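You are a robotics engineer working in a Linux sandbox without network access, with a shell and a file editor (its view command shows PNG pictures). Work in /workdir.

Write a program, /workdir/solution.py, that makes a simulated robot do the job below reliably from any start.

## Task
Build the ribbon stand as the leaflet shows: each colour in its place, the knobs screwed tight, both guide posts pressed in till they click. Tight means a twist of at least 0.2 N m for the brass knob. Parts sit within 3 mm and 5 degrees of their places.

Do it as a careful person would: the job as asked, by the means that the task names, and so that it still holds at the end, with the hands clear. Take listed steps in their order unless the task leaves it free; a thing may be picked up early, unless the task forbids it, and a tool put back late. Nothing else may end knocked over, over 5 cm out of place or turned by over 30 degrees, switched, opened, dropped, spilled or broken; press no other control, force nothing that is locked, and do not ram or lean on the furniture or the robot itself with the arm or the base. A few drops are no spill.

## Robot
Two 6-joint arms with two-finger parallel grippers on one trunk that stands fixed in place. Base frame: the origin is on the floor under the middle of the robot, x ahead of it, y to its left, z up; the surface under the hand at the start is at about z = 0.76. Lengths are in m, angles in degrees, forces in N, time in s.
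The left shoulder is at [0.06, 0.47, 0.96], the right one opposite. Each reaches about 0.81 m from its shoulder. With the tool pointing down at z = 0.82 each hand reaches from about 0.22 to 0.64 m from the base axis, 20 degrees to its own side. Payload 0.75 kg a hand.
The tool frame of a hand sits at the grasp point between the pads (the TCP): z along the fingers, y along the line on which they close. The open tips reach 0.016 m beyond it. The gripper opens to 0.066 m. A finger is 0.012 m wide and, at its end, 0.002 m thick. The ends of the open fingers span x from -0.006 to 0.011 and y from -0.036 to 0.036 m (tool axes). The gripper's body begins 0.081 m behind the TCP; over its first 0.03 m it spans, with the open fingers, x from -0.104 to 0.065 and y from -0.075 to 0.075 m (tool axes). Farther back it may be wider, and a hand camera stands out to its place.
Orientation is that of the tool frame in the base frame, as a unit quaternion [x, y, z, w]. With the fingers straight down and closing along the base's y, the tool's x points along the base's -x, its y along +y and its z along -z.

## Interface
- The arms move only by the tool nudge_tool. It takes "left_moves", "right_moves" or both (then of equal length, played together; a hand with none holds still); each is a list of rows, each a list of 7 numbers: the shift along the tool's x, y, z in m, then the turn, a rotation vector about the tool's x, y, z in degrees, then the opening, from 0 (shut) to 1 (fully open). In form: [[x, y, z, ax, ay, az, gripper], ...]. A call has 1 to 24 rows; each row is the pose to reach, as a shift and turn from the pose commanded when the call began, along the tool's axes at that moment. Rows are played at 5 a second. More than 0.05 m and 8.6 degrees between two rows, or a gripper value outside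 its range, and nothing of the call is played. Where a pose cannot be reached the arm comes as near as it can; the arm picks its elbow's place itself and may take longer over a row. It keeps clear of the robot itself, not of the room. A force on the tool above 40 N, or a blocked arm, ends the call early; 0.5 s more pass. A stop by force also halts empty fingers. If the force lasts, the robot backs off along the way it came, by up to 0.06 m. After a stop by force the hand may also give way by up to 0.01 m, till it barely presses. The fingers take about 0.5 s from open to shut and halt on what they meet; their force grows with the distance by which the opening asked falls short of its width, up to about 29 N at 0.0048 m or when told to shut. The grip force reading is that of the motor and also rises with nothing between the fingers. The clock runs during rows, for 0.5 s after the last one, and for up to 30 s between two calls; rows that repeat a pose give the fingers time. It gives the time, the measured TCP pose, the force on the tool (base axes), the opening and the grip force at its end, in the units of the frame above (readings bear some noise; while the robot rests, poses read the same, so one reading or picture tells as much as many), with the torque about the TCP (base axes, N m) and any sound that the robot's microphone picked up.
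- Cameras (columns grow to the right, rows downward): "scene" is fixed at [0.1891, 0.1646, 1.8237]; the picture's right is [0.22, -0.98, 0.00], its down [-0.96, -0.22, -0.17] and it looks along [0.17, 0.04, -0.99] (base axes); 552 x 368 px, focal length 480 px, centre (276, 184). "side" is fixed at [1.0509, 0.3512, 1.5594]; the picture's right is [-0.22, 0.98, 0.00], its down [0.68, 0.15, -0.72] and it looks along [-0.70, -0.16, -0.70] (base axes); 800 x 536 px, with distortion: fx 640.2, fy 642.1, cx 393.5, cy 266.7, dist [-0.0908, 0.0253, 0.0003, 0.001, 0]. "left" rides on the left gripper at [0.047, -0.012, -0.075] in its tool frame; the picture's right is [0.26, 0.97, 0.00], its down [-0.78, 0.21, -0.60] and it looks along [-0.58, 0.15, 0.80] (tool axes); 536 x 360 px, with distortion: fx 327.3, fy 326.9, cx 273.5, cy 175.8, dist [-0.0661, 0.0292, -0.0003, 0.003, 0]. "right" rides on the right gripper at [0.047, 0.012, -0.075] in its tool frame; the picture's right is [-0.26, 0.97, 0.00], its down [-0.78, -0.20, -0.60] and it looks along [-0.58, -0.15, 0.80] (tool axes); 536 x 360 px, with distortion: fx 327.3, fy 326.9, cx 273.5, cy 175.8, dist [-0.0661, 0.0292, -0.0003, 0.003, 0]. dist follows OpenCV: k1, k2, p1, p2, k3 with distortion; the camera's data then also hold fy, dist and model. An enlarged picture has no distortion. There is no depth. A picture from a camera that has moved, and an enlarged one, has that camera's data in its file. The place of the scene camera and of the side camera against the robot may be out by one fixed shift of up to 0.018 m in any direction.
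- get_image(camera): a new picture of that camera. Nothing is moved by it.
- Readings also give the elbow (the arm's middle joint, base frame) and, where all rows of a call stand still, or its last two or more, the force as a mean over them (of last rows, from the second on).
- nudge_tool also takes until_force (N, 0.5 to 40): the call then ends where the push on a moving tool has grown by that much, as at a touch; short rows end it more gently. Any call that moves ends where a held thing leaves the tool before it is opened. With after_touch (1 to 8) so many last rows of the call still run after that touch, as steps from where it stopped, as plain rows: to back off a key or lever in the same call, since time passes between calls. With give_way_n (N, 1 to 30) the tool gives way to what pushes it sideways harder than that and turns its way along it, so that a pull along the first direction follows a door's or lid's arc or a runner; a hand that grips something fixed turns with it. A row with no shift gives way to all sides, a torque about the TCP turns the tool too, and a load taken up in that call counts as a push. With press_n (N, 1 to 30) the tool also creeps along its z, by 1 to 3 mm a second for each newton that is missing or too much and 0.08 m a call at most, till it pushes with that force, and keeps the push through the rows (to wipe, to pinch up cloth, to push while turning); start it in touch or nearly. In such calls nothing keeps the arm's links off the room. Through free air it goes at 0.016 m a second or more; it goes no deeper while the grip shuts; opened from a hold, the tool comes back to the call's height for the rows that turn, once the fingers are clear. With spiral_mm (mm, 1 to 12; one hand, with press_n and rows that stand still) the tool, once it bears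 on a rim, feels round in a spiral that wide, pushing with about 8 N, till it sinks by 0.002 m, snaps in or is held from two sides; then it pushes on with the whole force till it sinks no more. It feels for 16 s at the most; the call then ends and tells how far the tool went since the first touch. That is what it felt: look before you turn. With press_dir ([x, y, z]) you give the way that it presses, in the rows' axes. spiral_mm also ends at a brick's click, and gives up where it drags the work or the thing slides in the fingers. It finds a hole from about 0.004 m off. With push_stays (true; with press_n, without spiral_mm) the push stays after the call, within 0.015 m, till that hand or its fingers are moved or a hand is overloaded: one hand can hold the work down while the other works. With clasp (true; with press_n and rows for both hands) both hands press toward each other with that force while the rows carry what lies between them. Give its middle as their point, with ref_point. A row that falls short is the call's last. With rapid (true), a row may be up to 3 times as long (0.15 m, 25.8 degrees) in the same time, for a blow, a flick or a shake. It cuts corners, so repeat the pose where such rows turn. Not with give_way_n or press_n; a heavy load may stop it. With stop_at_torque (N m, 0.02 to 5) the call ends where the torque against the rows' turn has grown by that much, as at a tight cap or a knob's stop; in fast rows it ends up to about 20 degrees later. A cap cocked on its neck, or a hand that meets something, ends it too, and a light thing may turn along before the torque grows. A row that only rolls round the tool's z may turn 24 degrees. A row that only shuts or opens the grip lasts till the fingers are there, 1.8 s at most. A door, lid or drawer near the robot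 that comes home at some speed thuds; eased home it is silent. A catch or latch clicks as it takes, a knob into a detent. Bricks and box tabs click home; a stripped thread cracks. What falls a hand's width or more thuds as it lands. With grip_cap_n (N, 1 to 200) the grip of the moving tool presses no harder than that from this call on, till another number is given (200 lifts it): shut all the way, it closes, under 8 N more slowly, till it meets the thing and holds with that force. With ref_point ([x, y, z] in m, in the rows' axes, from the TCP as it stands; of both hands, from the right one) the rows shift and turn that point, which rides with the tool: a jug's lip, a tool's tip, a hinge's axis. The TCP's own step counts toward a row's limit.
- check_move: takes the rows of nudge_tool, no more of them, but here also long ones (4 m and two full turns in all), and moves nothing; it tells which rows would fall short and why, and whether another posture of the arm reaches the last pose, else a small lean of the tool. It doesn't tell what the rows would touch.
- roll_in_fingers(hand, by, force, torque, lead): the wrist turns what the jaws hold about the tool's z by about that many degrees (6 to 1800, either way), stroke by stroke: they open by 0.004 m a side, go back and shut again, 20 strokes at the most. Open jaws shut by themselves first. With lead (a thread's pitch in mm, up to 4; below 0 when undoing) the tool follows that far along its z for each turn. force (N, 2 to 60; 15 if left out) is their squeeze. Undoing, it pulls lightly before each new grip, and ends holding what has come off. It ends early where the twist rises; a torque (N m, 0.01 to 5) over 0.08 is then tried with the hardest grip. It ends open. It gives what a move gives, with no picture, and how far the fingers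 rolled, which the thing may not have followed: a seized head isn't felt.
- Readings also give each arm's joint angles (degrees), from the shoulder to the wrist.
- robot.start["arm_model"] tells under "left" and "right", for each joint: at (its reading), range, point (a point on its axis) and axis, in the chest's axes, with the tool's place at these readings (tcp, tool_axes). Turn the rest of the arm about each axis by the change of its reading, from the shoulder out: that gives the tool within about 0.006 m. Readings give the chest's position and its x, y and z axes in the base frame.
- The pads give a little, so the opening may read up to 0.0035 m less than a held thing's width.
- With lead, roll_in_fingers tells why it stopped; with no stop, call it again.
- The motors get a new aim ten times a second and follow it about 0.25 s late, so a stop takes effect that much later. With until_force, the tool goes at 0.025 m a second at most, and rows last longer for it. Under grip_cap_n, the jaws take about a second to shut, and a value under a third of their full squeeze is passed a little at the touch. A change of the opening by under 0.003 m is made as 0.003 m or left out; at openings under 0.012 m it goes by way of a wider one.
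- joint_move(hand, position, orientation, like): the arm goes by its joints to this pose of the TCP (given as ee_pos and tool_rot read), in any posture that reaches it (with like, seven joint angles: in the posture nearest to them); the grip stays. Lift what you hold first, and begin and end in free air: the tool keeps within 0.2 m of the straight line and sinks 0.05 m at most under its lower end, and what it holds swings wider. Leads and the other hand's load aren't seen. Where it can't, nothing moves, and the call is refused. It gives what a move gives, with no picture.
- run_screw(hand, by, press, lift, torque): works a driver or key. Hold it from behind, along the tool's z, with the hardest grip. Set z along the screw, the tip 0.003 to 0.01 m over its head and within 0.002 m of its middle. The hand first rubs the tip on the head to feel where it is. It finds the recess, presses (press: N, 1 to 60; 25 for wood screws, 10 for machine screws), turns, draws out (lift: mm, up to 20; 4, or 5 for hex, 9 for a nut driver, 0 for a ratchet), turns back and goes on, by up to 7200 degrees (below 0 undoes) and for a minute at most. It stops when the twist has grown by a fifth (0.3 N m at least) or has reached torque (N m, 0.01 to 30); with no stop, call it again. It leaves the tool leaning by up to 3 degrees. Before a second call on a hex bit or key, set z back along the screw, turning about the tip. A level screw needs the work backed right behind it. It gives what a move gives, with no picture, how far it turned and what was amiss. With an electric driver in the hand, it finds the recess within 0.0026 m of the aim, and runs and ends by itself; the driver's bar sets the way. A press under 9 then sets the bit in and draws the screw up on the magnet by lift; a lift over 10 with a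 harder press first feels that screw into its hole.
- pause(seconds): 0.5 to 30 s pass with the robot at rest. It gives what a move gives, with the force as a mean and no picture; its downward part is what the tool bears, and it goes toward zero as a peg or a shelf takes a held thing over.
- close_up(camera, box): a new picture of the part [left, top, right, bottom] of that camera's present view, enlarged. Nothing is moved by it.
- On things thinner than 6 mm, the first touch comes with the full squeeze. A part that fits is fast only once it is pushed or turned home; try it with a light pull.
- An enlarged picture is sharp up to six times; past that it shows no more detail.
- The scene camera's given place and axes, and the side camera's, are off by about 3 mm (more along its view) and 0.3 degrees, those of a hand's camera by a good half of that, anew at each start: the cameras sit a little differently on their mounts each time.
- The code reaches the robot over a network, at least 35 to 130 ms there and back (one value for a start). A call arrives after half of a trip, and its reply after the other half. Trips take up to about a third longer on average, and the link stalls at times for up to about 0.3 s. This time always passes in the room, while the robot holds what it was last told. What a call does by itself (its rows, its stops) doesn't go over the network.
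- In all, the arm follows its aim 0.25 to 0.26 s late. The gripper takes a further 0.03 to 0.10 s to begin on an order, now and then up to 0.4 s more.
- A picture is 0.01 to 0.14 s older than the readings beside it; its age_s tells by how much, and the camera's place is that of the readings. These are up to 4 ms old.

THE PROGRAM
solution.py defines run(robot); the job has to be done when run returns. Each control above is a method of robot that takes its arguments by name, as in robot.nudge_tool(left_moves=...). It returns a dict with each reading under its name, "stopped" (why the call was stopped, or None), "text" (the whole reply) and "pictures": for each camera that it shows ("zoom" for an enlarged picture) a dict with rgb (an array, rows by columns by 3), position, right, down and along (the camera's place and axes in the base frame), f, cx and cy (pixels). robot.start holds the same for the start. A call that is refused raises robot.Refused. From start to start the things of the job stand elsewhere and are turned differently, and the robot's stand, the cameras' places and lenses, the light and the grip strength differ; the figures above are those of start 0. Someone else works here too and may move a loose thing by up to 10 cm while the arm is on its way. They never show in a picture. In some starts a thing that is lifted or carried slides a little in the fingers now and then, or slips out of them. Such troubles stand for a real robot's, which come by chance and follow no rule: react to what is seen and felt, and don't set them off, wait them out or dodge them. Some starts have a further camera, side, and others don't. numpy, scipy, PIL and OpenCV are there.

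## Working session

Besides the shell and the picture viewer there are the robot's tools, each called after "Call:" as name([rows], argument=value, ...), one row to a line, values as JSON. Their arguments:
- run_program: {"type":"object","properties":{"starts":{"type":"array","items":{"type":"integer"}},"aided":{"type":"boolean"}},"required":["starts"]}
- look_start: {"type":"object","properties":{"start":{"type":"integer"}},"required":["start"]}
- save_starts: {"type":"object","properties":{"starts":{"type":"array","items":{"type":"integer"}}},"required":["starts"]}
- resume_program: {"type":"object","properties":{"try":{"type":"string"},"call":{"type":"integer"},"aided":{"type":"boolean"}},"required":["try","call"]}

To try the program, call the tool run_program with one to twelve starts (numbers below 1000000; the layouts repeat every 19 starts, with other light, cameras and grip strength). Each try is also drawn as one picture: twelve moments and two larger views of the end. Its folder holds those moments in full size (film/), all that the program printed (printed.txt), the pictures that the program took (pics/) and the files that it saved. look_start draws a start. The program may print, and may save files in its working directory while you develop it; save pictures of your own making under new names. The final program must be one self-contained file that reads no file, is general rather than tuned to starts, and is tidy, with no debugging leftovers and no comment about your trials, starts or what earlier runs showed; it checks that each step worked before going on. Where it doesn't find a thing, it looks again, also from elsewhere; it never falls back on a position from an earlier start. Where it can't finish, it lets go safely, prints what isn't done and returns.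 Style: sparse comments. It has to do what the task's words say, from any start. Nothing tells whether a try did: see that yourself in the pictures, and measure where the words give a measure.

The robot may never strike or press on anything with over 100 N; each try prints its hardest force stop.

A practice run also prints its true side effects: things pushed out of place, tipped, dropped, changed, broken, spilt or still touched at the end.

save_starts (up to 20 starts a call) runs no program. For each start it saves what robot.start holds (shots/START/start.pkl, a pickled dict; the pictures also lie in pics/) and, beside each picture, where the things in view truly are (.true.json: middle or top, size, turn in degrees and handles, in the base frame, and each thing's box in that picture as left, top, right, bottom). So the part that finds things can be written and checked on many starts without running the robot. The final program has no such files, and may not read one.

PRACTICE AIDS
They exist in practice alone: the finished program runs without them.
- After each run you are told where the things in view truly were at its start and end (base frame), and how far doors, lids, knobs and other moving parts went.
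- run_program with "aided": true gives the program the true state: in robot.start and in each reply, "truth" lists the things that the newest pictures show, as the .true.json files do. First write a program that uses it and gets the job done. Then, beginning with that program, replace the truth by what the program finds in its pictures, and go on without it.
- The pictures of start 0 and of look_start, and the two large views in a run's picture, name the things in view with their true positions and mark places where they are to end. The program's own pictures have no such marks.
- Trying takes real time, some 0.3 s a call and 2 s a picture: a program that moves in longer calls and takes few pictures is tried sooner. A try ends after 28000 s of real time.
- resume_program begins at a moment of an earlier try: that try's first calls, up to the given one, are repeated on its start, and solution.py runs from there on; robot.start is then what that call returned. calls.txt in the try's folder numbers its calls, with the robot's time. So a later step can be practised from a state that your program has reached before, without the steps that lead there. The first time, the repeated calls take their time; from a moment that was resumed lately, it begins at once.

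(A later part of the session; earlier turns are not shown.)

```bash
cd /workdir && cat src/a_core.py
```

```text
"""Builds the ribbon stand: spacer rings, wide reels, narrow reels, top bar, knobs, guide posts."""
import copy
import functools
import itertools

import cv2
import numpy as np
from scipy.spatial import ConvexHull, cKDTree
from scipy.spatial.distance import cdist

TABLE = 0.76
WORK_AREA = (0.2, 0.74, -0.38, 0.94)
UP = np.array([0.0, 0.0, 1.0])
SHOULDER_JOINT = 1
FINGER = ((17, (-2, 11), 4), (-35, (-26, 22), 22), (-50, (-28, 30), 30))


class Trouble(Exception):
    """A step that did not work."""


# ---------------------------------------------------------------- geometry

def unit(v):
    v = np.asarray(v, float)
    return v / np.maximum(np.linalg.norm(v, axis=-1, keepdims=True), 1e-12)


def rot(vector):
    return cv2.Rodrigues(np.asarray(vector, float))[0]


def rotvec(R):
    axis = np.array([R[2, 1] - R[1, 2], R[0, 2] - R[2, 0], R[1, 0] - R[0, 1]]) / 2
    sin, cos = np.linalg.norm(axis), (np.trace(R) - 1) / 2
    if cos < -0.99:
        return cv2.Rodrigues(np.ascontiguousarray(R))[0].ravel()
    return axis * (np.arctan2(sin, cos) / max(sin, 1e-12))


def turn(axis, degrees):
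    return rot(unit(axis) * np.radians(degrees))


def angle(a, b):
    return float(np.degrees(np.arccos(np.clip(unit(a) @ unit(b), -1, 1))))


def swing(a, b):
    """The shortest rotation that takes direction a to b."""
    axis = np.cross(a, b)
    if np.linalg.norm(axis) < 1e-9:
        axis = np.cross(a, [0.3, 0.5, 0.8])
    return turn(axis, angle(a, b))


def heading(degrees):
    return np.array([np.cos(np.radians(degrees)), np.sin(np.radians(degrees)), 0.0])


def bearing(v):
    return float(np.degrees(np.arctan2(v[1], v[0])))


def wrap(degrees, period=360):
    return (degrees + period / 2) % period - period / 2


def pose(R=None, p=(0, 0, 0)):
    T = np.eye(4)
    T[:3, :3] = np.eye(3) if R is None else R
    T[:3, 3] = p
    return T


def inverse(T):
    return pose(T[:3, :3].T, -T[:3, :3].T @ T[:3, 3])


def apply(T, points):
    return np.asarray(points, float) @ T[:3, :3].T + T[:3, 3]


def shifted(T, shift):
    return pose(T[:3, :3], T[:3, 3] + shift)


def raised(T, height):
    return shifted(T, UP * height)


def blend(A, B, s):
    R = rot(s * rotvec(B[:3, :3] @ A[:3, :3].T)) @ A[:3, :3]
    return pose(R, A[:3, 3] + s * (B[:3, 3] - A[:3, 3]))


def gap(A, B):
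    return np.linalg.norm(A[:3, 3] - B[:3, 3]), np.degrees(np.linalg.norm(rotvec(B[:3, :3] @ A[:3, :3].T)))


def squared(R):
    u, _, vt = np.linalg.svd(np.asarray(R, float))
    return u @ vt


def hand_rotation(yaw, lean=0.0, towards=None):
    """Fingers down, the camera looking along yaw, then the fingertips swung towards a bearing."""
    towards = yaw if towards is None else towards
    return turn(heading(towards - 90), lean) @ turn(UP, yaw) @ np.diag([-1.0, 1.0, -1.0])


# ---------------------------------------------------------------- pictures

class Picture:
    """A picture with its camera; T is the camera's pose, with axes right, down and along."""

    def __init__(self, data):
        self.rgb = np.ascontiguousarray(data["rgb"])
        self.given = pose(squared(np.array([data["right"], data["down"], data["along"]]).T), data["position"])
        self.T = self.given
        self.f = float(data["f"])
        self.centre = np.array([data["cx"], data["cy"]], float) - 0.5
        self.arm = self.joints = self.opening = None
        self.other_hands = []

    def gain_against(self, other):
        """The factors that give this picture the exposure and colour cast of another one."""
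        pixels = np.stack(np.meshgrid(*(np.linspace(3, n - 4, 60) for n in self.size)), -1)
        there = other.project(self.on_level(pixels, TABLE))
        both = other.shows(there) & (self.sample(pixels, self.hidden) == 0) & (other.sample(there, other.hidden) == 0)
        return np.median(((other.sample(there) + 1.0) / (self.sample(pixels) + 1.0))[both], 0) if both.any() else 1

    def smooth(self):
        return cv2.GaussianBlur(self.rgb.astype(np.float32), (0, 0), 0.7)

    def fingers(self, margin):
        """The corners of each finger in view."""
        hands = [(self.arm.forward(self.joints + self.arm.offset), self.opening)] if self.arm else []
        return [apply(tool, np.array([(x, side * (500 * opening + y), z) for z, xs, outer in FINGER
                                      for x in xs for y in (-margin, outer)]) / 1000)
                for tool, opening in hands + self.other_hands for side in (-1, 1)]

    def hidden(self):
        """The pixels that show the fingers, or nothing."""
        mask = cv2.dilate(np.uint8(~self.rgb.any(-1)), np.ones((5, 5)))
        for corners in self.fingers(1.5):
            cv2.fillConvexPoly(mask, cv2.convexHull(self.project(corners).astype(np.int32)), 1)
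        return mask * np.uint8(255)

    def finger_faces(self):
        return [ConvexHull(corners).equations for corners in self.fingers(0)]

    def screened(self, points):
        """Whether a finger lies between the eye and each point."""
        result = np.zeros(len(points), bool)
        for faces in self.finger_faces:
            start, end = (ends @ faces[:, :3].T + faces[:, 3] for ends in (points, self.eye))
            share = start / (start - end + 1e-12)
            result |= np.where(start > end, share, 0).max(1) < np.where(start > end, 1, share).min(1)
        return result

    @property
    def eye(self):
        return self.T[:3, 3]

    @property
    def size(self):
        return np.array(self.rgb.shape[1::-1])

    def project(self, points):
        local = (np.asarray(points, float) - self.eye) @ self.T[:3, :3]
        return self.f * local[..., :2] / np.maximum(local[..., 2:], 1e-4) + self.centre

    def local_rays(self, pixels):
        xy = (np.asarray(pixels, float) - self.centre) / self.f
        return np.concatenate([xy, np.ones_like(xy[..., :1])], -1)

    def on_level(self, pixels, z):
        rays = self.local_rays(pixels) @ self.T[:3, :3].T
        return self.eye + rays * (z - self.eye[2]) / np.minimum(rays[..., 2:], -0.05)

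    def shows(self, pixels, margin=0):
        return ((pixels >= margin) & (pixels <= self.size - 1 - margin)).all(-1)

    def sample(self, pixels, image=None):
        pixels = np.asarray(pixels, np.float32)
        return cv2.remap(self.rgb if image is None else image, pixels[..., 0], pixels[..., 1], cv2.INTER_LINEAR)


class Plan:
    """A picture redrawn as seen from straight above, true to scale at one height."""

    def __init__(self, picture, z, area, step):
        self.z, self.step = z, step
        self.origin = np.array([area[0], area[2]])
        x, y = np.meshgrid(np.arange(area[0], area[1], step), np.arange(area[2], area[3], step))
        self.points = np.stack([x, y, np.full_like(x, z)], -1)
        self.pixels = picture.project(self.points)
        self.rgb = picture.sample(self.pixels)
        self.valid = picture.shows(self.pixels) & self.rgb.any(-1)

    def place(self, pixels):
        xy = self.origin + self.step * np.asarray(pixels, float)
        return np.concatenate([xy, np.full_like(xy[..., :1], self.z)], -1)


# ---------------------------------------------------------------- arms

class Arm:
    """One arm. Poses and joint angles are the true ones, that is the readings plus the calibration."""
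    JOINTS = [0, 1, 3, 4, 5, 6]
    FULL = 0.066
    STIFFNESS = np.array([3, 4.6, 4, 0.6, 0.65, 0.17])  # N m a degree

    def __init__(self, robot, name):
        self.robot, self.name = robot, name
        model = robot.start["arm_model"][name]
        chest = np.array(robot.start["chest position"])
        self.points = np.array(model["point"])[self.JOINTS] + chest
        self.axes = unit(np.array(model["axis"])[self.JOINTS])
        self.at = np.array(model["at"])[self.JOINTS]
        self.limits = np.array(model["range"])[self.JOINTS]
        self.tool = pose(squared(np.array(model["tool_axes"]).T), np.array(model["tcp"]) + chest)
        self.shoulder = self.points[1]
        self.side = 1 if name == "left" else -1
        self.hand = np.sign(self.axes[5] @ self.tool[:3, 2])
        self.camera = pose(turn(UP, 90 - 15 * self.side) @ turn([1, 0, 0], -36.6), [0.0472, -0.0125 * self.side, -0.0754])
        self.offset, self.shift, self.mount = np.zeros(6), np.zeros(3), np.eye(4)
        # How far each joint rests from its command after a move down and after a move up its scale.
        self.lag = np.array([[0.22, 2.2, 0.75, 0.3, 0.25, 0.3], [-0.22, 0.3, 0.05, -0.3, -0.25, -0.3]])
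        self.command, self.way = None, np.zeros(6)
        self.opening = self.FULL
        self.sounds = ""
        self.read(robot.start)

    def chain(self, q):
        T, origins, axes = np.eye(4), [], []
        for point, axis, change in zip(self.points, self.axes, np.radians(q - self.at)):
            origins.append(T[:3, :3] @ point + T[:3, 3])
            axes.append(T[:3, :3] @ axis)
            R = rot(axis * change)
            T = T @ pose(R, point - R @ point)
        T = T @ self.tool
        return T, np.vstack([np.cross(axes, T[:3, 3] - origins).T, np.array(axes).T])

    def forward(self, q):
        return shifted(self.chain(q)[0], self.shift)

    def converge(self, T, q):
        for _ in range(40):
            now, jacobian = self.chain(q)
            error = np.r_[T[:3, 3] - now[:3, 3], rotvec(T[:3, :3] @ now[:3, :3].T)]
            if np.abs(error).max() < 1e-6:
                return q
            step = np.linalg.solve(jacobian.T @ jacobian + 1e-7 * np.eye(6), jacobian.T @ error)
            q = q + np.degrees(step) * min(1, 0.4 / np.abs(step).max())
        return None

    def stretch(self, T):
        """The wrist's distance from the shoulder, as a share of the most that it can be."""
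        wrist = apply(T @ inverse(self.tool), self.points[4])
        length = np.linalg.norm(np.diff(self.points[[1, 2, 4]], axis=0), axis=1).sum()
        return np.linalg.norm(wrist - self.shoulder) / length

    def solve(self, T, seed=None):
        """Joint angles for a pose, or None where it is out of reach."""
        if self.stretch(T) > 0.997:
            return None
        fresh = seed is None
        if fresh:
            way = bearing(T[:3, 3] - 0.2 * T[:3, 2] - self.shoulder)
            sense = np.sign(self.axes[0, 2])
            upright = swing(T[:3, 2], -UP) @ T[:3, :3]
            seed = np.array([sense * way, 10, 90, 0, 80 - 45 * T[:3, 2] @ heading(way),
                             sense * wrap(way - bearing(-upright[:, 0]))])
        q = self.converge(shifted(T, -self.shift), seed)
        if q is None:
            return None
        if fresh:
            q[5] = wrap(q[5])
        read = q - self.offset
        inside = (read > self.limits[:, 0] + 4).all() and (read < self.limits[:, 1] - 4).all()
        return q if inside and q[2] > 18 else None

    def read(self, reply):
        x, y, z, w = unit(reply[self.name + "_tool_rot"])
        R = rot(unit([x, y, z]) * 2 * np.arctan2(np.linalg.norm([x, y, z]), w))
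        rough = np.array(reply[self.name + "_joint angles"])[self.JOINTS]
        self.given = pose(R, reply[self.name + "_ee_pos"])
        jacobian = self.chain(rough)[1]
        now = self.chain(rough)[0]
        error = np.r_[self.given[:3, 3] - now[:3, 3], rotvec(R @ now[:3, :3].T)]
        weight = np.r_[[1e4] * 3, [1e3] * 3]
        rows = np.vstack([jacobian * weight[:, None], 500 * np.eye(6)])
        self.reading = rough + np.degrees(np.linalg.lstsq(rows, np.r_[error * weight, np.zeros(6)], rcond=None)[0])
        self.width = reply[self.name + "_width"]
        self.force = np.array(reply[self.name + "_contact_force"])
        self.sounds += str(reply.get("heard") or "")
        self.reply = reply
        return reply

    @property
    def q(self):
        return self.reading + self.offset

    @property
    def T(self):
        return self.forward(self.q)

    def wait(self, seconds=0.5):
        return self.read(self.robot.pause(seconds=seconds))

    def synchronise(self):
        """Sets the command anew where the arm stands, after a call that has changed it by itself."""
        command = self.reading - self.lag.mean(0)
        T = self.chain(command)[0]
        vector = rotvec(T[:3, :3])
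        half = np.linalg.norm(vector) / 2
        self.read(self.robot.joint_move(
            hand=self.name, position=T[:3, 3].tolist(), like=np.insert(command, 2, 0).tolist(),
            orientation=np.r_[unit(vector) * np.sin(half), np.cos(half)].tolist()))
        self.command, self.way = command, np.zeros(6)

    def play(self, commands):
        """Sends joint commands as rows, split where a step would be too long."""
        dense, last = [], self.command
        for command in commands:
            for count in itertools.count(int(np.abs(command - last).max() / 10) + 1):
                steps = np.linspace(last, command, count + 1)
                poses = [self.chain(q)[0] for q in steps]
                if (np.array([gap(A, B) for A, B in zip(poses, poses[1:])]) < [0.045, 8]).all():
                    break
            dense += list(steps[1:])
            last = command
        for first in range(0, len(dense), 24):
            part = dense[first:first + 24]
            back = inverse(self.chain(self.command)[0])
            rows = [[*D[:3, 3], *np.degrees(rotvec(D[:3, :3])), self.opening / self.FULL]
                    for D in (back @ self.chain(command)[0] for command in part)]
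            reply = self.read(self.robot.nudge_tool(**{self.name + "_moves": np.round(rows, 7).tolist()}))
            self.command = part[-1].copy()
            played(self)  #dev
            if reply["stopped"]:
                self.command = None
                raise Trouble("the %s arm was stopped: %s" % (self.name, reply["stopped"]))

    def follow(self, path, learn=True):
        """Goes through true joint angles, taking up each joint's friction ahead of its way."""
        if self.command is None:
            self.synchronise()
        here, commands = self.q, []
        ahead = self.command - self.reading
        travel = np.zeros(6)
        for q in path:
            step = q - here
            moving = np.abs(step) > 0.025
            travel = np.where(moving, np.where(step * travel > 0, travel, 0) + step, travel)
            ahead = np.where(moving, -np.where(step > 0, self.lag[1], self.lag[0]), ahead)
            commands.append(q - self.offset + ahead)
            here = np.where(moving, q, here)
        self.way = np.where(travel != 0, np.sign(travel), self.way)
        self.play(commands + commands[-1:])
        if learn:
            for j in np.nonzero(np.abs(travel) > 0.6)[0]:
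                side = int(travel[j] > 0)
                change = np.clip(self.reading[j] - self.command[j] - self.lag[side, j], -1, 1)
                self.lag[side, j] += 0.7 * change
                self.lag[1 - side, j] += 0.3 * change * (j == SHOULDER_JOINT)
                learned(self, j, side, travel[j])  #dev

    def trim(self, step):
        """Turns joints by small angles; one that turns back first crosses its slack."""
        moving = np.abs(step) > 0.03
        back = moving & (step * self.way <= 0)
        slack = -np.where(step > 0, self.lag[1], self.lag[0]) - (self.command - self.reading)
        command = self.relaxed(~moving & (np.arange(6) < 3)) + step * moving + 0.75 * slack * back
        self.way = np.where(moving, np.sign(step), self.way)
        self.play([command] * 2)

    def relaxed(self, joints=True):
        """The command with these joints in the middle of their slack, so that they do not creep on."""
        loaded = joints & (self.way != 0)
        self.way[loaded] = 0
        return np.where(loaded, self.reading - self.lag.mean(0), self.command)

    def relax(self):
        if self.command is None:
            self.synchronise()
        if self.way.any():
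            self.play([self.relaxed()])

    def slopes(self, point):
        """How far a point of the tool moves for a degree of each joint."""
        now, jacobian = self.chain(self.q)
        return np.radians(jacobian[:3] + np.cross(jacobian[3:].T, now[:3, :3] @ point).T)

    def arc(self, point):
        """The way that a point of the tool goes for each unit that the shoulder alone raises it."""
        slope = self.slopes(point)[:, SHOULDER_JOINT]
        return slope / slope[2]

    def settle(self, T, point, tolerance=0.00045, twist=2.0):
        """Trims the wrist, which steps finest, till the shoulder can lower a point to where a pose has it."""
        for attempt in range(12):
            now = self.T
            miss = apply(T, point) - apply(now, point)
            error = (miss - self.arc(point) * miss[2])[:2]
            askew = np.degrees(rotvec(T[:3, :3] @ now[:3, :3].T) @ now[:3, 2])
            ease = 1 + attempt / 9
            if np.linalg.norm(error) < tolerance * ease and abs(askew) < twist * ease:
                break
            if np.linalg.norm(error) > 0.005:
                self.go(shifted(T, -self.arc(point) * miss[2]), learn=False)
                continue
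            rows = np.vstack([self.slopes(point)[:2], 0.002 * now[:3, 2] @ self.chain(self.q)[1][3:], 5e-5 * np.eye(6)])
            wanted = np.r_[error * (np.abs(error) > tolerance / 3), 0.002 * askew, np.zeros(6)]
            step = np.linalg.lstsq(rows[:, 3:], wanted, rcond=None)[0]
            step[2] *= abs(step[2]) > 0.7 * twist
            self.trim(np.r_[0, 0, 0, step])
        log("    settled", attempt, 1000 * error, "above %.1f askew %.2f" % (-1000 * miss[2], askew))  #dev

    def sink(self, point, height):
        """Lowers a point by the shoulder alone, to a height or till it bears; returns how far it stays above."""
        j = SHOULDER_JOINT
        command = self.relaxed(np.arange(6) != j)
        command[j], self.way[j] = self.reading[j] - self.lag[1, j], 1
        for attempt in range(8):
            above = apply(self.T, point)[2] - height
            beyond = command[j] - self.reading[j] + self.lag[1, j]
            if above < 0.001 or (beyond > 0.5 and self.force[2] > 8) or beyond > 2:
                break
            command[j] += np.clip(above / -self.slopes(point)[2, j], 0.25, 0.5 if attempt else 2.5)
            self.play([command.copy()] * 2)
        log("    sunk", attempt, "above %.1f beyond %.2f" % (1000 * above, beyond), self.force)  #dev
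        return apply(self.T, point)[2] - height

    def land(self, T, point, beyond=0.0, **precision):
        """Lines a point up a little above where a pose has it, then lowers it there, or some way beyond."""
        self.go(shifted(T, 0.005 * self.arc(point)), 0.007)
        self.settle(T, point, **precision)
        return self.sink(point, apply(T, point)[2] - beyond) - beyond

    def push(self, point, force):
        """Presses a point of the tool straight down, ever harder, up to a force or till something snaps in."""
        j, self.sounds = SHOULDER_JOINT, ""
        command = self.command.copy()
        command[j] = max(command[j], self.reading[j] - self.lag[1, j])
        for _ in range(int(force / 2.5)):
            command = command - 3 * np.degrees(self.slopes(point)[2]) / self.STIFFNESS
            self.play([command] * 2)
            log("    push", self.force, 1000 * apply(self.T, point), self.sounds)  #dev
            if self.clicked or self.force[2] > force:
                break
        self.way[:] = 1

    @property
    def clicked(self):
        return "snap" in self.sounds or "click" in self.sounds

    def carry(self, point, place, learn=True):
        """Takes a point of the tool to a place without turning the tool."""
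        self.go(shifted(self.T, place - apply(self.T, point)), 0.01, learn)
        return apply(self.T, point) - place

    def line(self, T, step=0.02, start=None, seed=None):
        """Joint angles along the straight way to a pose, or None."""
        start, q = (self.T, self.q) if start is None else (start, seed)
        distance, degrees = gap(start, T)
        count = int(max(distance / step, degrees / 6)) + 1
        path = []
        for k in range(count):
            q = self.solve(blend(start, T, (k + 1) / count), q)
            if q is None:
                return None
            path.append(q)
        return path

    def go(self, T, step=0.02, learn=True):
        path = self.line(T, step)
        if path is None:
            raise Trouble("a pose is out of reach")
        self.follow(path, learn)

    def shift_along(self, way):
        """Goes straight along a way, or as much of it as the arm reaches."""
        for share in (1, 0.8, 0.6, 0.4, 0.2):
            path = self.line(shifted(self.T, share * way), 0.01)
            if path:
                return self.follow(path)

    def rise(self, height):
        self.shift_along(UP * height)

    def back_off(self, distance):
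        self.shift_along(-distance * self.T[:3, 2])

    def grip(self, opening):
        self.relax()
        self.opening = float(np.clip(opening, 0, self.FULL))
        self.play([self.command] * 3)

    @property
    def rolled(self):
        return self.reading[5] * self.hand

    @property
    def twist(self):
        """The torque that resists a forward roll."""
        return -float(np.array(self.reply[self.name + "_ft_torque"]) @ self.T[:3, 2])

    def roll(self, degrees, step=23.5, **options):
        """Turns the last joint alone, about the tool's z; tells whether the torque stopped it."""
        turns = np.linspace(0, degrees, int(abs(degrees) / step) + 2)[1:]
        rows = [[0, 0, 0, 0, 0, float(a), self.opening / self.FULL] for a in turns]
        stopped = self.read(self.robot.nudge_tool(**{self.name + "_moves": rows}, **options))["stopped"]
        self.command[5] += degrees * self.hand
        self.way[5] = np.sign(degrees) * self.hand
        if stopped:
            self.command, self.way = self.reading.copy(), np.ones(6)
            if "torque" not in stopped:
                raise Trouble("the %s arm was stopped: %s" % (self.name, stopped))
        return bool(stopped)

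    def camera_pose(self, picture):
        return self.forward(picture.joints + self.offset) @ self.camera @ self.mount

    def look(self):
        self.wait()
        width, height = self.robot.start["pictures"][self.name]["rgb"].shape[1::-1]
        picture = Picture(self.robot.close_up(camera=self.name, box=[0, 0, width, height])["pictures"]["zoom"])
        picture.arm, picture.joints, picture.opening = self, self.reading, self.width
        picture.T = self.camera_pose(picture)
        return picture
```

```bash
cd /workdir && cat src/c_model.py src/d_find.py
```

```text
# ---------------------------------------------------------------- shapes

class Shape:
    """Solids and visible edges of a thing in its own frame, given in mm."""

    def __init__(self, rods=(), blocks=(), circles=(), lobes=()):
        self.rods = np.reshape(rods, (-1, 5)) / 1000  # x, y, radius, low, high
        self.blocks = np.reshape(blocks, (-1, 4)) / 1000  # half length, half width, low, high
        lines = [(np.zeros((0, 3)),) * 2]
        for x, y, radius, z, *wave in np.reshape(circles, (-1, 4)).tolist() + list(lobes):
            count = int(max(16, 3 * radius))
            phase = (np.arange(count)[:, None] + [0, 0.01]) * 2 * np.pi / count
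            reach = radius + (wave[0] * np.cos(wave[1] * phase) if wave else 0)
            points = np.stack([x + reach * np.cos(phase), y + reach * np.sin(phase), z + 0 * phase], -1) / 1000
            lines.append((points[:, 0], unit(points[:, 1] - points[:, 0])))
        self.hulls = [np.array(list(itertools.product((-a, a), (-b, b), ends))) for a, b, *ends in self.blocks]
        for corners in self.hulls:
            lines += [self.segment(p, q, 0.005) for p, q in itertools.combinations(corners, 2) if (p != q).sum() == 1]
        self.lines = [np.vstack(part) for part in zip(*lines)]
        self.hulls += [np.array([[x, y, z] + r * heading(k) for z in ends for k in range(0, 360, 15)])
                       for x, y, r, *ends in self.rods]
        self.points = np.vstack(self.hulls)
        self.low, self.high = self.points.min(0), self.points.max(0)
        self.middle, self.radius = (self.low + self.high) / 2, np.linalg.norm(self.high - self.low) / 2

    @staticmethod
    def segment(a, b, step):
        count = int(np.linalg.norm(b - a) / step) + 1
        return a + (np.arange(count)[:, None] + 0.5) / count * (b - a), np.tile(unit(b - a), (count, 1))

    def edges(self, eye):
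        """Points and directions of the edges, with the rods' outlines as seen from an eye."""
        lines = [self.lines]
        for x, y, radius, low, high in self.rods:
            way = eye - [x, y, 0]
            if np.hypot(*way[:2]) > 1.5 * radius:
                for side in (-1, 1):
                    foot = [x, y, 0] + radius * heading(
                        bearing(way) + side * np.degrees(np.arccos(radius / np.hypot(*way[:2]))))
                    lines.append(self.segment(foot + UP * low, foot + UP * high, 0.002))
        return [np.vstack(part) for part in zip(*lines)]

    def distance(self, points):
        x, y, z = np.moveaxis(points, -1, 0)
        solids = [(np.hypot(x - a, y - b) - r, np.maximum(low - z, z - high)) for a, b, r, low, high in self.rods]
        solids += [(np.abs(x) - a, np.abs(y) - b, np.maximum(low - z, z - high)) for a, b, low, high in self.blocks]
        return np.min([np.sqrt(sum(np.maximum(d, 0) ** 2 for d in sides)) + np.minimum(np.max(sides, 0), 0)
                       for sides in solids], 0)


def reel_shape(height):
    return Shape(rods=[(0, 0, 28, 0, 1.5), (0, 0, 26.3, 1.5, height - 1.5), (0, 0, 28, height - 1.5, height)],
                 circles=[(0, 0, 28, 0), (0, 0, 28, height), (0, 0, 13.7, height), (0, 0, 8.65, height)])


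# The base's y points from the row of holes to the row of spindles.
SPINDLES = [(-82, 18), (0, 18), (82, 18)]
HOLES = [(-41, -40), (41, -40)]
BASE = Shape(blocks=[(125, 60, 0, 22)],
             rods=[(x, y, *size) for x, y in SPINDLES for size in ((8, 22, 78.6), (6.5, 78.6, 80.6), (2.9, 80.6, 96.3))],
             circles=[(x, y, *size) for x, y in SPINDLES for size in ((8, 22), (6.5, 80.6), (2, 97.3))]
             + [(x, y, 4.7, 21.8) for x, y in HOLES])
RING = Shape(rods=[(0, 0, 18, 0, 11)], circles=[(0, 0, 18, 0), (0, 0, 18, 11), (0, 0, 8.7, 11)])
WIDE_REEL, NARROW_REEL = reel_shape(29), reel_shape(16)
BAR = Shape(blocks=[(102, 12, 0, 10)], circles=[(x, 0, 3.7, 10) for x, _ in SPINDLES] * 3)
KNOB = Shape(rods=[(0, 0, 8, 0, 9.3), (0, 0, 13.5, 9.3, 20.3)], circles=[(0, 0, 8, 0)],
             lobes=[(0, 0, 13.5, 9.2, 0.6, 8), (0, 0, 12.8, 20.9, 0.6, 8)])
POST = Shape(rods=[(0, 0, 4, 0.5, 11), (0, 0, 8, 11, 15), (0, 0, 6, 15, 52), (0, 0, 7.9, 52, 56.1)],
             circles=[(0, 0, 3.1, 0), (0, 0, 8, 11), (0, 0, 8, 15), (0, 0, 7.9, 52), (0, 0, 7.1, 56.8)])
LONG_BOARD = Shape(blocks=[(140, 95, 0, 8)])
HOLDERS = [(-45, -70), (45, -70)]
SHORT_BOARD = Shape(blocks=[(115, 100, 0, 8)], rods=[(x, y, 9, 8, 20) for x, y in HOLDERS],
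                    circles=[(x, y, radius, 20) for x, y in HOLDERS for radius in (9, 4.6)])
LEAFLET = Shape(blocks=[(5, 220, 0, 310)])
PLATFORM = Shape(blocks=[(180, 610, 780, 835)], rods=[(60, y, 85, 835, 1000) for y in (-470, 470)])


class Thing:
    def __init__(self, name, shape, T=None):
        self.name, self.shape, self.T = name, shape, T

    @property
    def middle(self):
        return apply(self.T, self.shape.middle)

    @property
    def axis(self):
        return self.T[:3, 2]

    def at(self, T):
        return Thing(self.name, self.shape, T)


def clearance(points, things, enough=0.02):
    """The distance of each point from the nearest thing, up to a distance that is enough."""
    result = np.full(points.shape[:-1], enough)
    for thing in things:
        local = apply(inverse(thing.T), points)
        near = ((local > thing.shape.low - enough) & (local < thing.shape.high + enough)).all(-1)
        if near.any():
            result[near] = np.minimum(result[near], thing.shape.distance(local[near]))
    return result


# ---------------------------------------------------------------- fitting shapes to pictures

SIGHT = np.r_[np.geomspace(0.0008, 0.025, 18), np.arange(0.03, 0.2, 0.006)]


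class Evidence:
    """The colour steps that pictures show across a thing's visible edges. Moves are in mm and degrees."""

    def __init__(self, thing, pictures, others, reach):
        self.depth = max(6, int(reach))
        parts = [self.gather(thing, picture, others, reach) for picture in pictures]
        self.slopes, self.offsets, self.strengths = (np.vstack(part) for part in zip(*parts))
        self.count = len(self.slopes)

    def gather(self, thing, picture, others, reach):
        points, ways = thing.shape.edges(apply(inverse(thing.T), picture.eye))
        points, ways = apply(thing.T, points), ways @ thing.T[:3, :3].T
        rays = unit(picture.eye - points)
        sight = points[:, None] + SIGHT[:, None] * rays[:, None]
        pixels = picture.project(points)
        seen = picture.shows(pixels, 4) & (np.abs((rays * ways).sum(1)) < 0.95)
        seen[seen] = clearance(sight[seen], [thing, *others], 0.001).min(1) > -0.0002
        seen &= ~picture.screened(points)
        if not seen.any():
            return np.zeros((0, 6)), np.zeros((0, self.depth)), np.zeros((0, self.depth))
        points, ways, rays, pixels = points[seen], ways[seen], rays[seen], pixels[seen]
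        across = unit(np.cross(rays, ways))
        along = unit(picture.project(points + 0.001 * ways) - pixels)
        normal = along[:, ::-1] * [1, -1]
        scale = ((picture.project(points + 0.001 * across) - pixels) * normal).sum(1)
        step = max(0.5, np.median(np.abs(scale)) / 8)
        half = int(reach * np.median(np.abs(scale)) / step) + 6
        spots = pixels[:, None] + step * np.arange(-half, half + 1)[:, None] * normal[:, None]
        profile = np.mean([picture.sample(spots + 2 * k * step * along[:, None], picture.smooth)
                           for k in range(-2, 3)], 0)
        change = np.linalg.norm(profile[:, 2:] - profile[:, :-2], axis=2) / (profile[:, 1:-1].mean(2) + 30)
        clear = picture.sample(spots, picture.hidden) == 0
        change *= ((clear | ~clear[:, half, None]) & picture.shows(spots, 3))[:, 1:-1]
        before, here, after = change[:, :-2], change[:, 1:-1], change[:, 2:]
        peaks = np.where((here > before) & (here >= after) & (before * after > 0), here, 0)
        offsets = np.arange(2 - half, half - 1) + (after - before) / np.maximum(4 * here - 2 * (before + after), 1e-6)
        best = np.argsort(-peaks, axis=1)[:, :self.depth]
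        peaks, offsets = np.take_along_axis(peaks, best, 1), np.take_along_axis(offsets, best, 1)
        slopes = np.c_[across, np.cross(1000 * (points - thing.middle), across) * np.pi / 180]
        return slopes, offsets * step / scale[:, None], peaks ** 2 / (peaks ** 2 + 0.06 ** 2)

    def likeness(self, moves, blur):
        miss = self.offsets - (moves @ self.slopes.T)[..., None]
        return self.strengths * np.exp(-0.5 * np.minimum((miss / blur) ** 2, 50))

    def support(self, moves, blur=0.4):
        return self.likeness(moves, blur).max(-1).sum(-1) / max(self.count, 1)

    def settle(self, move, blurs, stiffness, home):
        for blur in np.repeat(blurs, 3):
            share = self.likeness(move, blur) * self.strengths
            share *= 0.1 / blur ** 2 / (share.sum(1, keepdims=True) + 0.15)
            move = np.linalg.solve(self.slopes.T @ (self.slopes * share.sum(1, keepdims=True)) + stiffness,
                                   self.slopes.T @ (share * self.offsets).sum(1) + stiffness @ home)
        return move


def fit(thing, pictures, others, spread, axes=np.eye(3)):
    """The pose that suits the pictures best, and the share of its edges that they show (NaN if out of sight).

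    spread tells how far off the thing's pose may be along and about the axes, in mm and degrees.
    """
    root = np.kron(np.eye(2), axes) * np.maximum(spread, 0.01)
    stiffness, first = np.linalg.inv(root @ root.T), thing
    random = np.random.default_rng(0)

    def moved(thing, move):
        R = rot(np.radians(move[3:]))
        return thing.at(pose(R, thing.middle + move[:3] / 1000 - R @ thing.middle) @ thing.T)

    def home(thing):
        return np.r_[1000 * (first.middle - thing.middle), np.degrees(rotvec(first.T[:3, :3] @ thing.T[:3, :3].T))]

    reach = min(2.5 * max(*spread[:3], 12 * thing.shape.radius * max(spread[3:])) + 1.5, 16)
    evidence, trials = Evidence(thing, pictures, others, reach), []
    guesses = random.normal(size=(int(150 * reach), 6)) @ root.T
    scores = np.concatenate([evidence.support(part, 0.9) for part in np.array_split(guesses, int(reach))])
    for guess in [np.zeros(6), *guesses[np.argsort(-scores)[:int(reach / 2) + 2]]]:
        trial = moved(thing, evidence.settle(guess, [1.0, 0.6], stiffness, np.zeros(6)))
        if any(np.abs(home(trial) - home(other)).max() < 0.7 for _, other, _ in trials):
            continue
        for blurs in ([0.7, 0.5], [0.35, 0.25]):
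            close = Evidence(trial, pictures, others, 2.5)
            move = close.settle(np.zeros(6), blurs, stiffness, home(trial))
            trial = moved(trial, move)
        support = close.support(move) if close.count >= 25 else np.nan
        trials.append((support - 0.004 * home(trial) @ stiffness @ home(trial), trial, support))
    _, best, support = max(trials, key=lambda trial: np.nan_to_num(trial[0], nan=-9))
    return best.T, support


# ---------------------------------------------------------------- finding things

# Log colour against that of the boards: red over green, blue over green, brightness; and how far each may stray.
MATERIALS = {
    "wood": ((0, 0, -0.1), (0.12, 0.16, 0.45)),
    "dark wood": ((0.1, 0.19, -0.45), (0.24, 0.16, 0.6)),
    "black": ((-0.17, 0.35, -0.95), (0.16, 0.16, 0.75)),
    "steel": ((-0.2, 0.36, 0), (0.14, 0.17, 0.85)),
    "paper": ((-0.15, 0.29, 0.3), (0.09, 0.11, 0.5)),
    "brass": ((0.1, -0.7, -0.1), (0.25, 0.38, 0.8)),
    "red": ((0.9, 0.36, -0.95), (0.35, 0.2, 0.6)),
    "yellow": ((0.05, -0.75, 0.05), (0.2, 0.35, 0.55)),
    "green": ((-0.9, -0.12, -0.35), (0.4, 0.25, 0.6)),
    "white": ((-0.18, 0.33, 0.6), (0.12, 0.14, 0.35)),
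    "purple": ((0.18, 0.95, -0.55), (0.18, 0.28, 0.6)),
    "blue": ((-0.55, 0.88, -0.2), (0.28, 0.28, 0.6)),
}
RISER = 0.008
UPRIGHT, LYING, UPSIDE_DOWN = (turn([0, 1, 0], degrees) for degrees in (0, 90, 180))


def log_colour(rgb):
    red, green, blue = np.moveaxis(np.log(rgb + np.float32(4)), -1, 0)
    return np.stack([red - green, blue - green, green], -1)


def board_colour(picture):
    colours = log_colour(Plan(picture, TABLE, (0.3, 0.55, -0.25, 0.75), 0.003).rgb).reshape(-1, 3)
    middle = np.array([0.2, -0.38, 4.8])
    for width in ((0.25, 0.25, 1), (0.15, 0.15, 0.6), (0.1, 0.1, 0.5)):
        middle = np.median(colours[(np.abs(colours - middle) < width).all(1)], 0)
    return middle


def floor_behind(picture, point, things, table):
    """The height at which the line of sight through a point meets a thing or the table."""
    levels = np.arange(table + 0.115, table, -0.0005)
    way = point - picture.eye
    inside = clearance(picture.eye + np.outer((levels - picture.eye[2]) / way[2], way), things) < 0
    return levels[inside.argmax()] if inside.any() else table


def attitudes(shape, fallen):
    """The ways in which a thing may rest."""
    ways = {POST: [LYING, UPRIGHT, UPSIDE_DOWN], KNOB: [UPRIGHT, UPSIDE_DOWN, LYING, turn([0, 1, 0], 57)],
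            BAR: [UPRIGHT, turn([1, 0, 0], 90)]}.get(shape, [UPRIGHT, LYING])
    return ways if fallen else ways[:1]


def resting(shape, R, point):
    """The pose of a shape with its middle above a point and its lowest part at that point's height."""
    return pose(R, point - R @ shape.middle - UP * ((shape.points - shape.middle) @ R[2]).min())


def grain(image, blur, faint):
    """The direction of an image's steps at each pixel, as the cosine and sine of twice its angle."""
    across, down = (np.atleast_3d(cv2.Scharr(image, cv2.CV_32F, k, 1 - k, scale=1 / 32)) for k in (1, 0))
    parts = np.stack([across ** 2 - down ** 2, 2 * across * down, across ** 2 + down ** 2], -1).sum(2)
    parts = cv2.GaussianBlur(parts, (0, 0), blur)
    return parts[..., :2] / (parts[..., 2:] + faint ** 2)


class Finder:
    """Looks in one picture for patches with the colour and the outline of a thing."""
    STEP = 0.0015

    def __init__(self, picture, reference, table, area=WORK_AREA):
        self.picture, self.table, self.layers = picture, table, {}
        self.plan = Plan(picture, table + 0.015, area, self.STEP)
        self.free = self.plan.valid & (picture.sample(self.plan.pixels, picture.hidden) == 0)
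        self.free &= (self.plan.points - picture.eye) @ picture.T[:3, 2] > 0.05
        self.colour = log_colour(self.plan.rgb * np.float32(picture.gain_against(reference))) - board_colour(reference)
        self.grain = grain(np.log(self.plan.rgb + np.float32(20)), 1.2, 0.07)
        before = log_colour(reference.sample(reference.project(self.plan.points))) - board_colour(reference)
        self.changed = (np.abs(cv2.blur(self.colour - before, (3, 3))) > [0.12, 0.12, 0.2]).any(-1)

    def layer(self, material):
        if material not in self.layers:
            middle, width = MATERIALS[material]
            self.layers[material] = 1 / (1 + (((self.colour - middle) / width) ** 2).sum(-1) ** 3)
            if material == "steel":
                glint = cv2.GaussianBlur(cv2.Laplacian(np.float32(self.colour), -1) ** 2, (0, 0), 1.5).sum(-1)
                self.layers[material] *= glint / (glint + 0.08)
        return np.float32(self.free * self.layers[material])

    def silhouette(self, thing):
        mask = np.zeros(self.free.shape, np.uint8)
        for hull in thing.shape.hulls:
            spots = self.picture.on_level(self.picture.project(apply(thing.T, hull)), self.plan.z)
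            pixels = np.int32(16 * (spots[:, :2] - self.plan.origin) / self.STEP)
            cv2.fillConvexPoly(mask, cv2.convexHull(pixels), 1, shift=4)
        return mask

    def unchanged(self, thing):
        """Whether the place of a thing looks as it did in the reference picture."""
        inside = self.silhouette(thing) > 0
        return self.changed[inside].sum() < 0.15 * inside.sum()

    def without(self, things, changes_only=False):
        """The same search, leaving out the pixels of known things, and those that have not changed if asked."""
        other = copy.copy(self)
        for thing in things:
            other.free = other.free & (cv2.dilate(self.silhouette(thing), np.ones((3, 3))) == 0)
        if changes_only:
            patches = cv2.erode(np.uint8(self.changed & other.free), np.ones((2, 2)))
            other.free = other.free & (cv2.dilate(patches, np.ones((11, 11))) > 0)
        return other

    def cover(self, thing):
        """The share of a thing's silhouette that has its colour."""
        inside = self.silhouette(thing) > 0
        return float(self.layer(KINDS[thing.name][1])[inside].sum() / max(inside.sum(), 1))

    def leaflet(self):
        """The leaflet, by the white strip along its foot."""
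        def outline(step):
            x, y = np.meshgrid(*[np.arange(-80, 81) * step] * 2)
            depth = np.where(x < -0.002, 0.002 - x / 4, -x)
            return np.float32(np.where(x > 0.02, 1, np.maximum(depth, np.abs(y) - 0.215)))

        _, spot, degrees = next(self.patches("paper", outline, np.arange(-24, 25, 1.5), 1, 2))
        foot = self.picture.on_level(self.picture.project(spot), self.table) + [0.003, 0, 0]
        return Thing("leaflet", LEAFLET, pose(turn(UP, degrees) @ turn([0, 1, 0], 30), foot))

    def patches(self, material, outline, turns, count, coarse):
        """The best places and turns for an outline, given as a function from points to distances."""
        step = self.STEP * coarse
        layers = np.dstack([self.layer(material), self.grain * self.free[..., None]])
        layers = cv2.split(np.ascontiguousarray(cv2.blur(layers, (coarse, coarse))[::coarse, ::coarse]))
        distance = outline(step)
        best, best_turn = np.full(layers[0].shape, -1.0), np.zeros(layers[0].shape)
        for degrees in turns:
            matrix = cv2.getRotationMatrix2D([len(distance) // 2] * 2, -float(degrees), 1)
            turned = cv2.warpAffine(distance, matrix, distance.shape, borderMode=cv2.BORDER_REPLICATE)
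            inside, rim, around = ((turned > low) & (turned <= high) for low, high in
                                   ((-1, -0.001), (-0.002, 0.002), (0.002, 0.008 + step)))
            kernels = np.dstack([inside / inside.sum() - 0.4 * around / around.sum(),
                                 grain(turned, 0.5, 1e-5) * rim[..., None] / rim.sum()])
            score = sum(cv2.filter2D(layer, -1, kernel, borderType=cv2.BORDER_CONSTANT)
                        for layer, kernel in zip(layers, cv2.split(np.float32(kernels)))) / 2
            best, best_turn = np.maximum(best, score), np.where(score > best, degrees, best_turn)
        for _ in range(count):
            row, column = np.unravel_index(best.argmax(), best.shape)
            yield best[row, column], self.plan.place(np.array([column, row]) * coarse), best_turn[row, column]
            cv2.circle(best, (int(column), int(row)), int(0.024 * coarse / step), -1, -1)

    def guesses(self, name, R, known, count, fallen):
        shape, material = KINDS[name]
        large = shape.radius > 0.08
        half = np.ptp(shape.points @ R[2]) / 2

        def outline(step):
            span = np.arange(-int(shape.radius / step) - 8, int(shape.radius / step) + 9) * step
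            points = np.stack(np.meshgrid(span, span, np.linspace(-0.9, 0.9, 5) * half), -1) @ R + shape.middle
            return np.float32(shape.distance(points).min(2))

        turns = range(0, 180, 4) if large else range(0, 180, 10) if abs(R[2, 2]) < 0.9 else [0]
        floors = [] if shape is BASE else [thing for thing in known if fallen or thing.shape.radius > 0.08]
        for score, spot, degrees in self.patches(material, outline, turns, count, 2 if large else 1):
            if score > 0.2:
                floor = floor_behind(self.picture, spot, floors, self.table) + RISER * (shape is BAR and not fallen)
                height = shape.blocks[0, 3] if large else half
                spot = self.picture.on_level(self.picture.project(spot), floor + height) - UP * height
                for flip in (0, 180)[:1 + (len(turns) > 1)]:
                    yield resting(shape, turn(UP, degrees + flip) @ R, spot)

    def find(self, name, known, count, fallen=False):
        """Things of a kind with their merits, the most likely first."""
        shape, found = KINDS[name][0], []
        spare = {POST: 4, RING: 2}.get(shape, 1)
        poses = [T for R in attitudes(shape, fallen) for T in self.guesses(name, R, known, count + spare, fallen)]
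        if shape is POST:
            poses += [board.T @ pose(None, [x / 1000, y / 1000, 0.009])
                      for board in known if board.shape is SHORT_BOARD for x, y in HOLDERS]
        spread = [3, 3, 2.5, 9, 9, 15 if shape is KNOB else 4]
        if shape.radius > 0.08:
            spread = [3, 3, 4, 5, 5, 1.5] if fallen else [3, 3, 1, 0.1, 0.1, 1.5]
        for T in poses:
            thing = Thing(name, shape, T)
            thing.T, support = fit(thing, [self.picture], known, spread)
            found.append((np.nan_to_num(support) * self.cover(thing) ** 0.5, thing))
        chosen = []
        for merit, thing in sorted(found, key=lambda item: -item[0]):
            if all(np.linalg.norm(thing.middle - other.middle) > 0.016 for _, other in chosen):
                chosen.append((merit, thing))
        return chosen


KINDS = {"long board": (LONG_BOARD, "wood"), "short board": (SHORT_BOARD, "wood"),
         "base": (BASE, "dark wood"), "top bar": (BAR, "dark wood"),
         **{colour + " reel": (WIDE_REEL, colour) for colour in ("red", "yellow", "green")},
         **{colour + " reel": (NARROW_REEL, colour) for colour in ("white", "purple", "blue")},
         "spacer ring": (RING, "black"), "knob": (KNOB, "brass"), "guide post": (POST, "steel")}
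```

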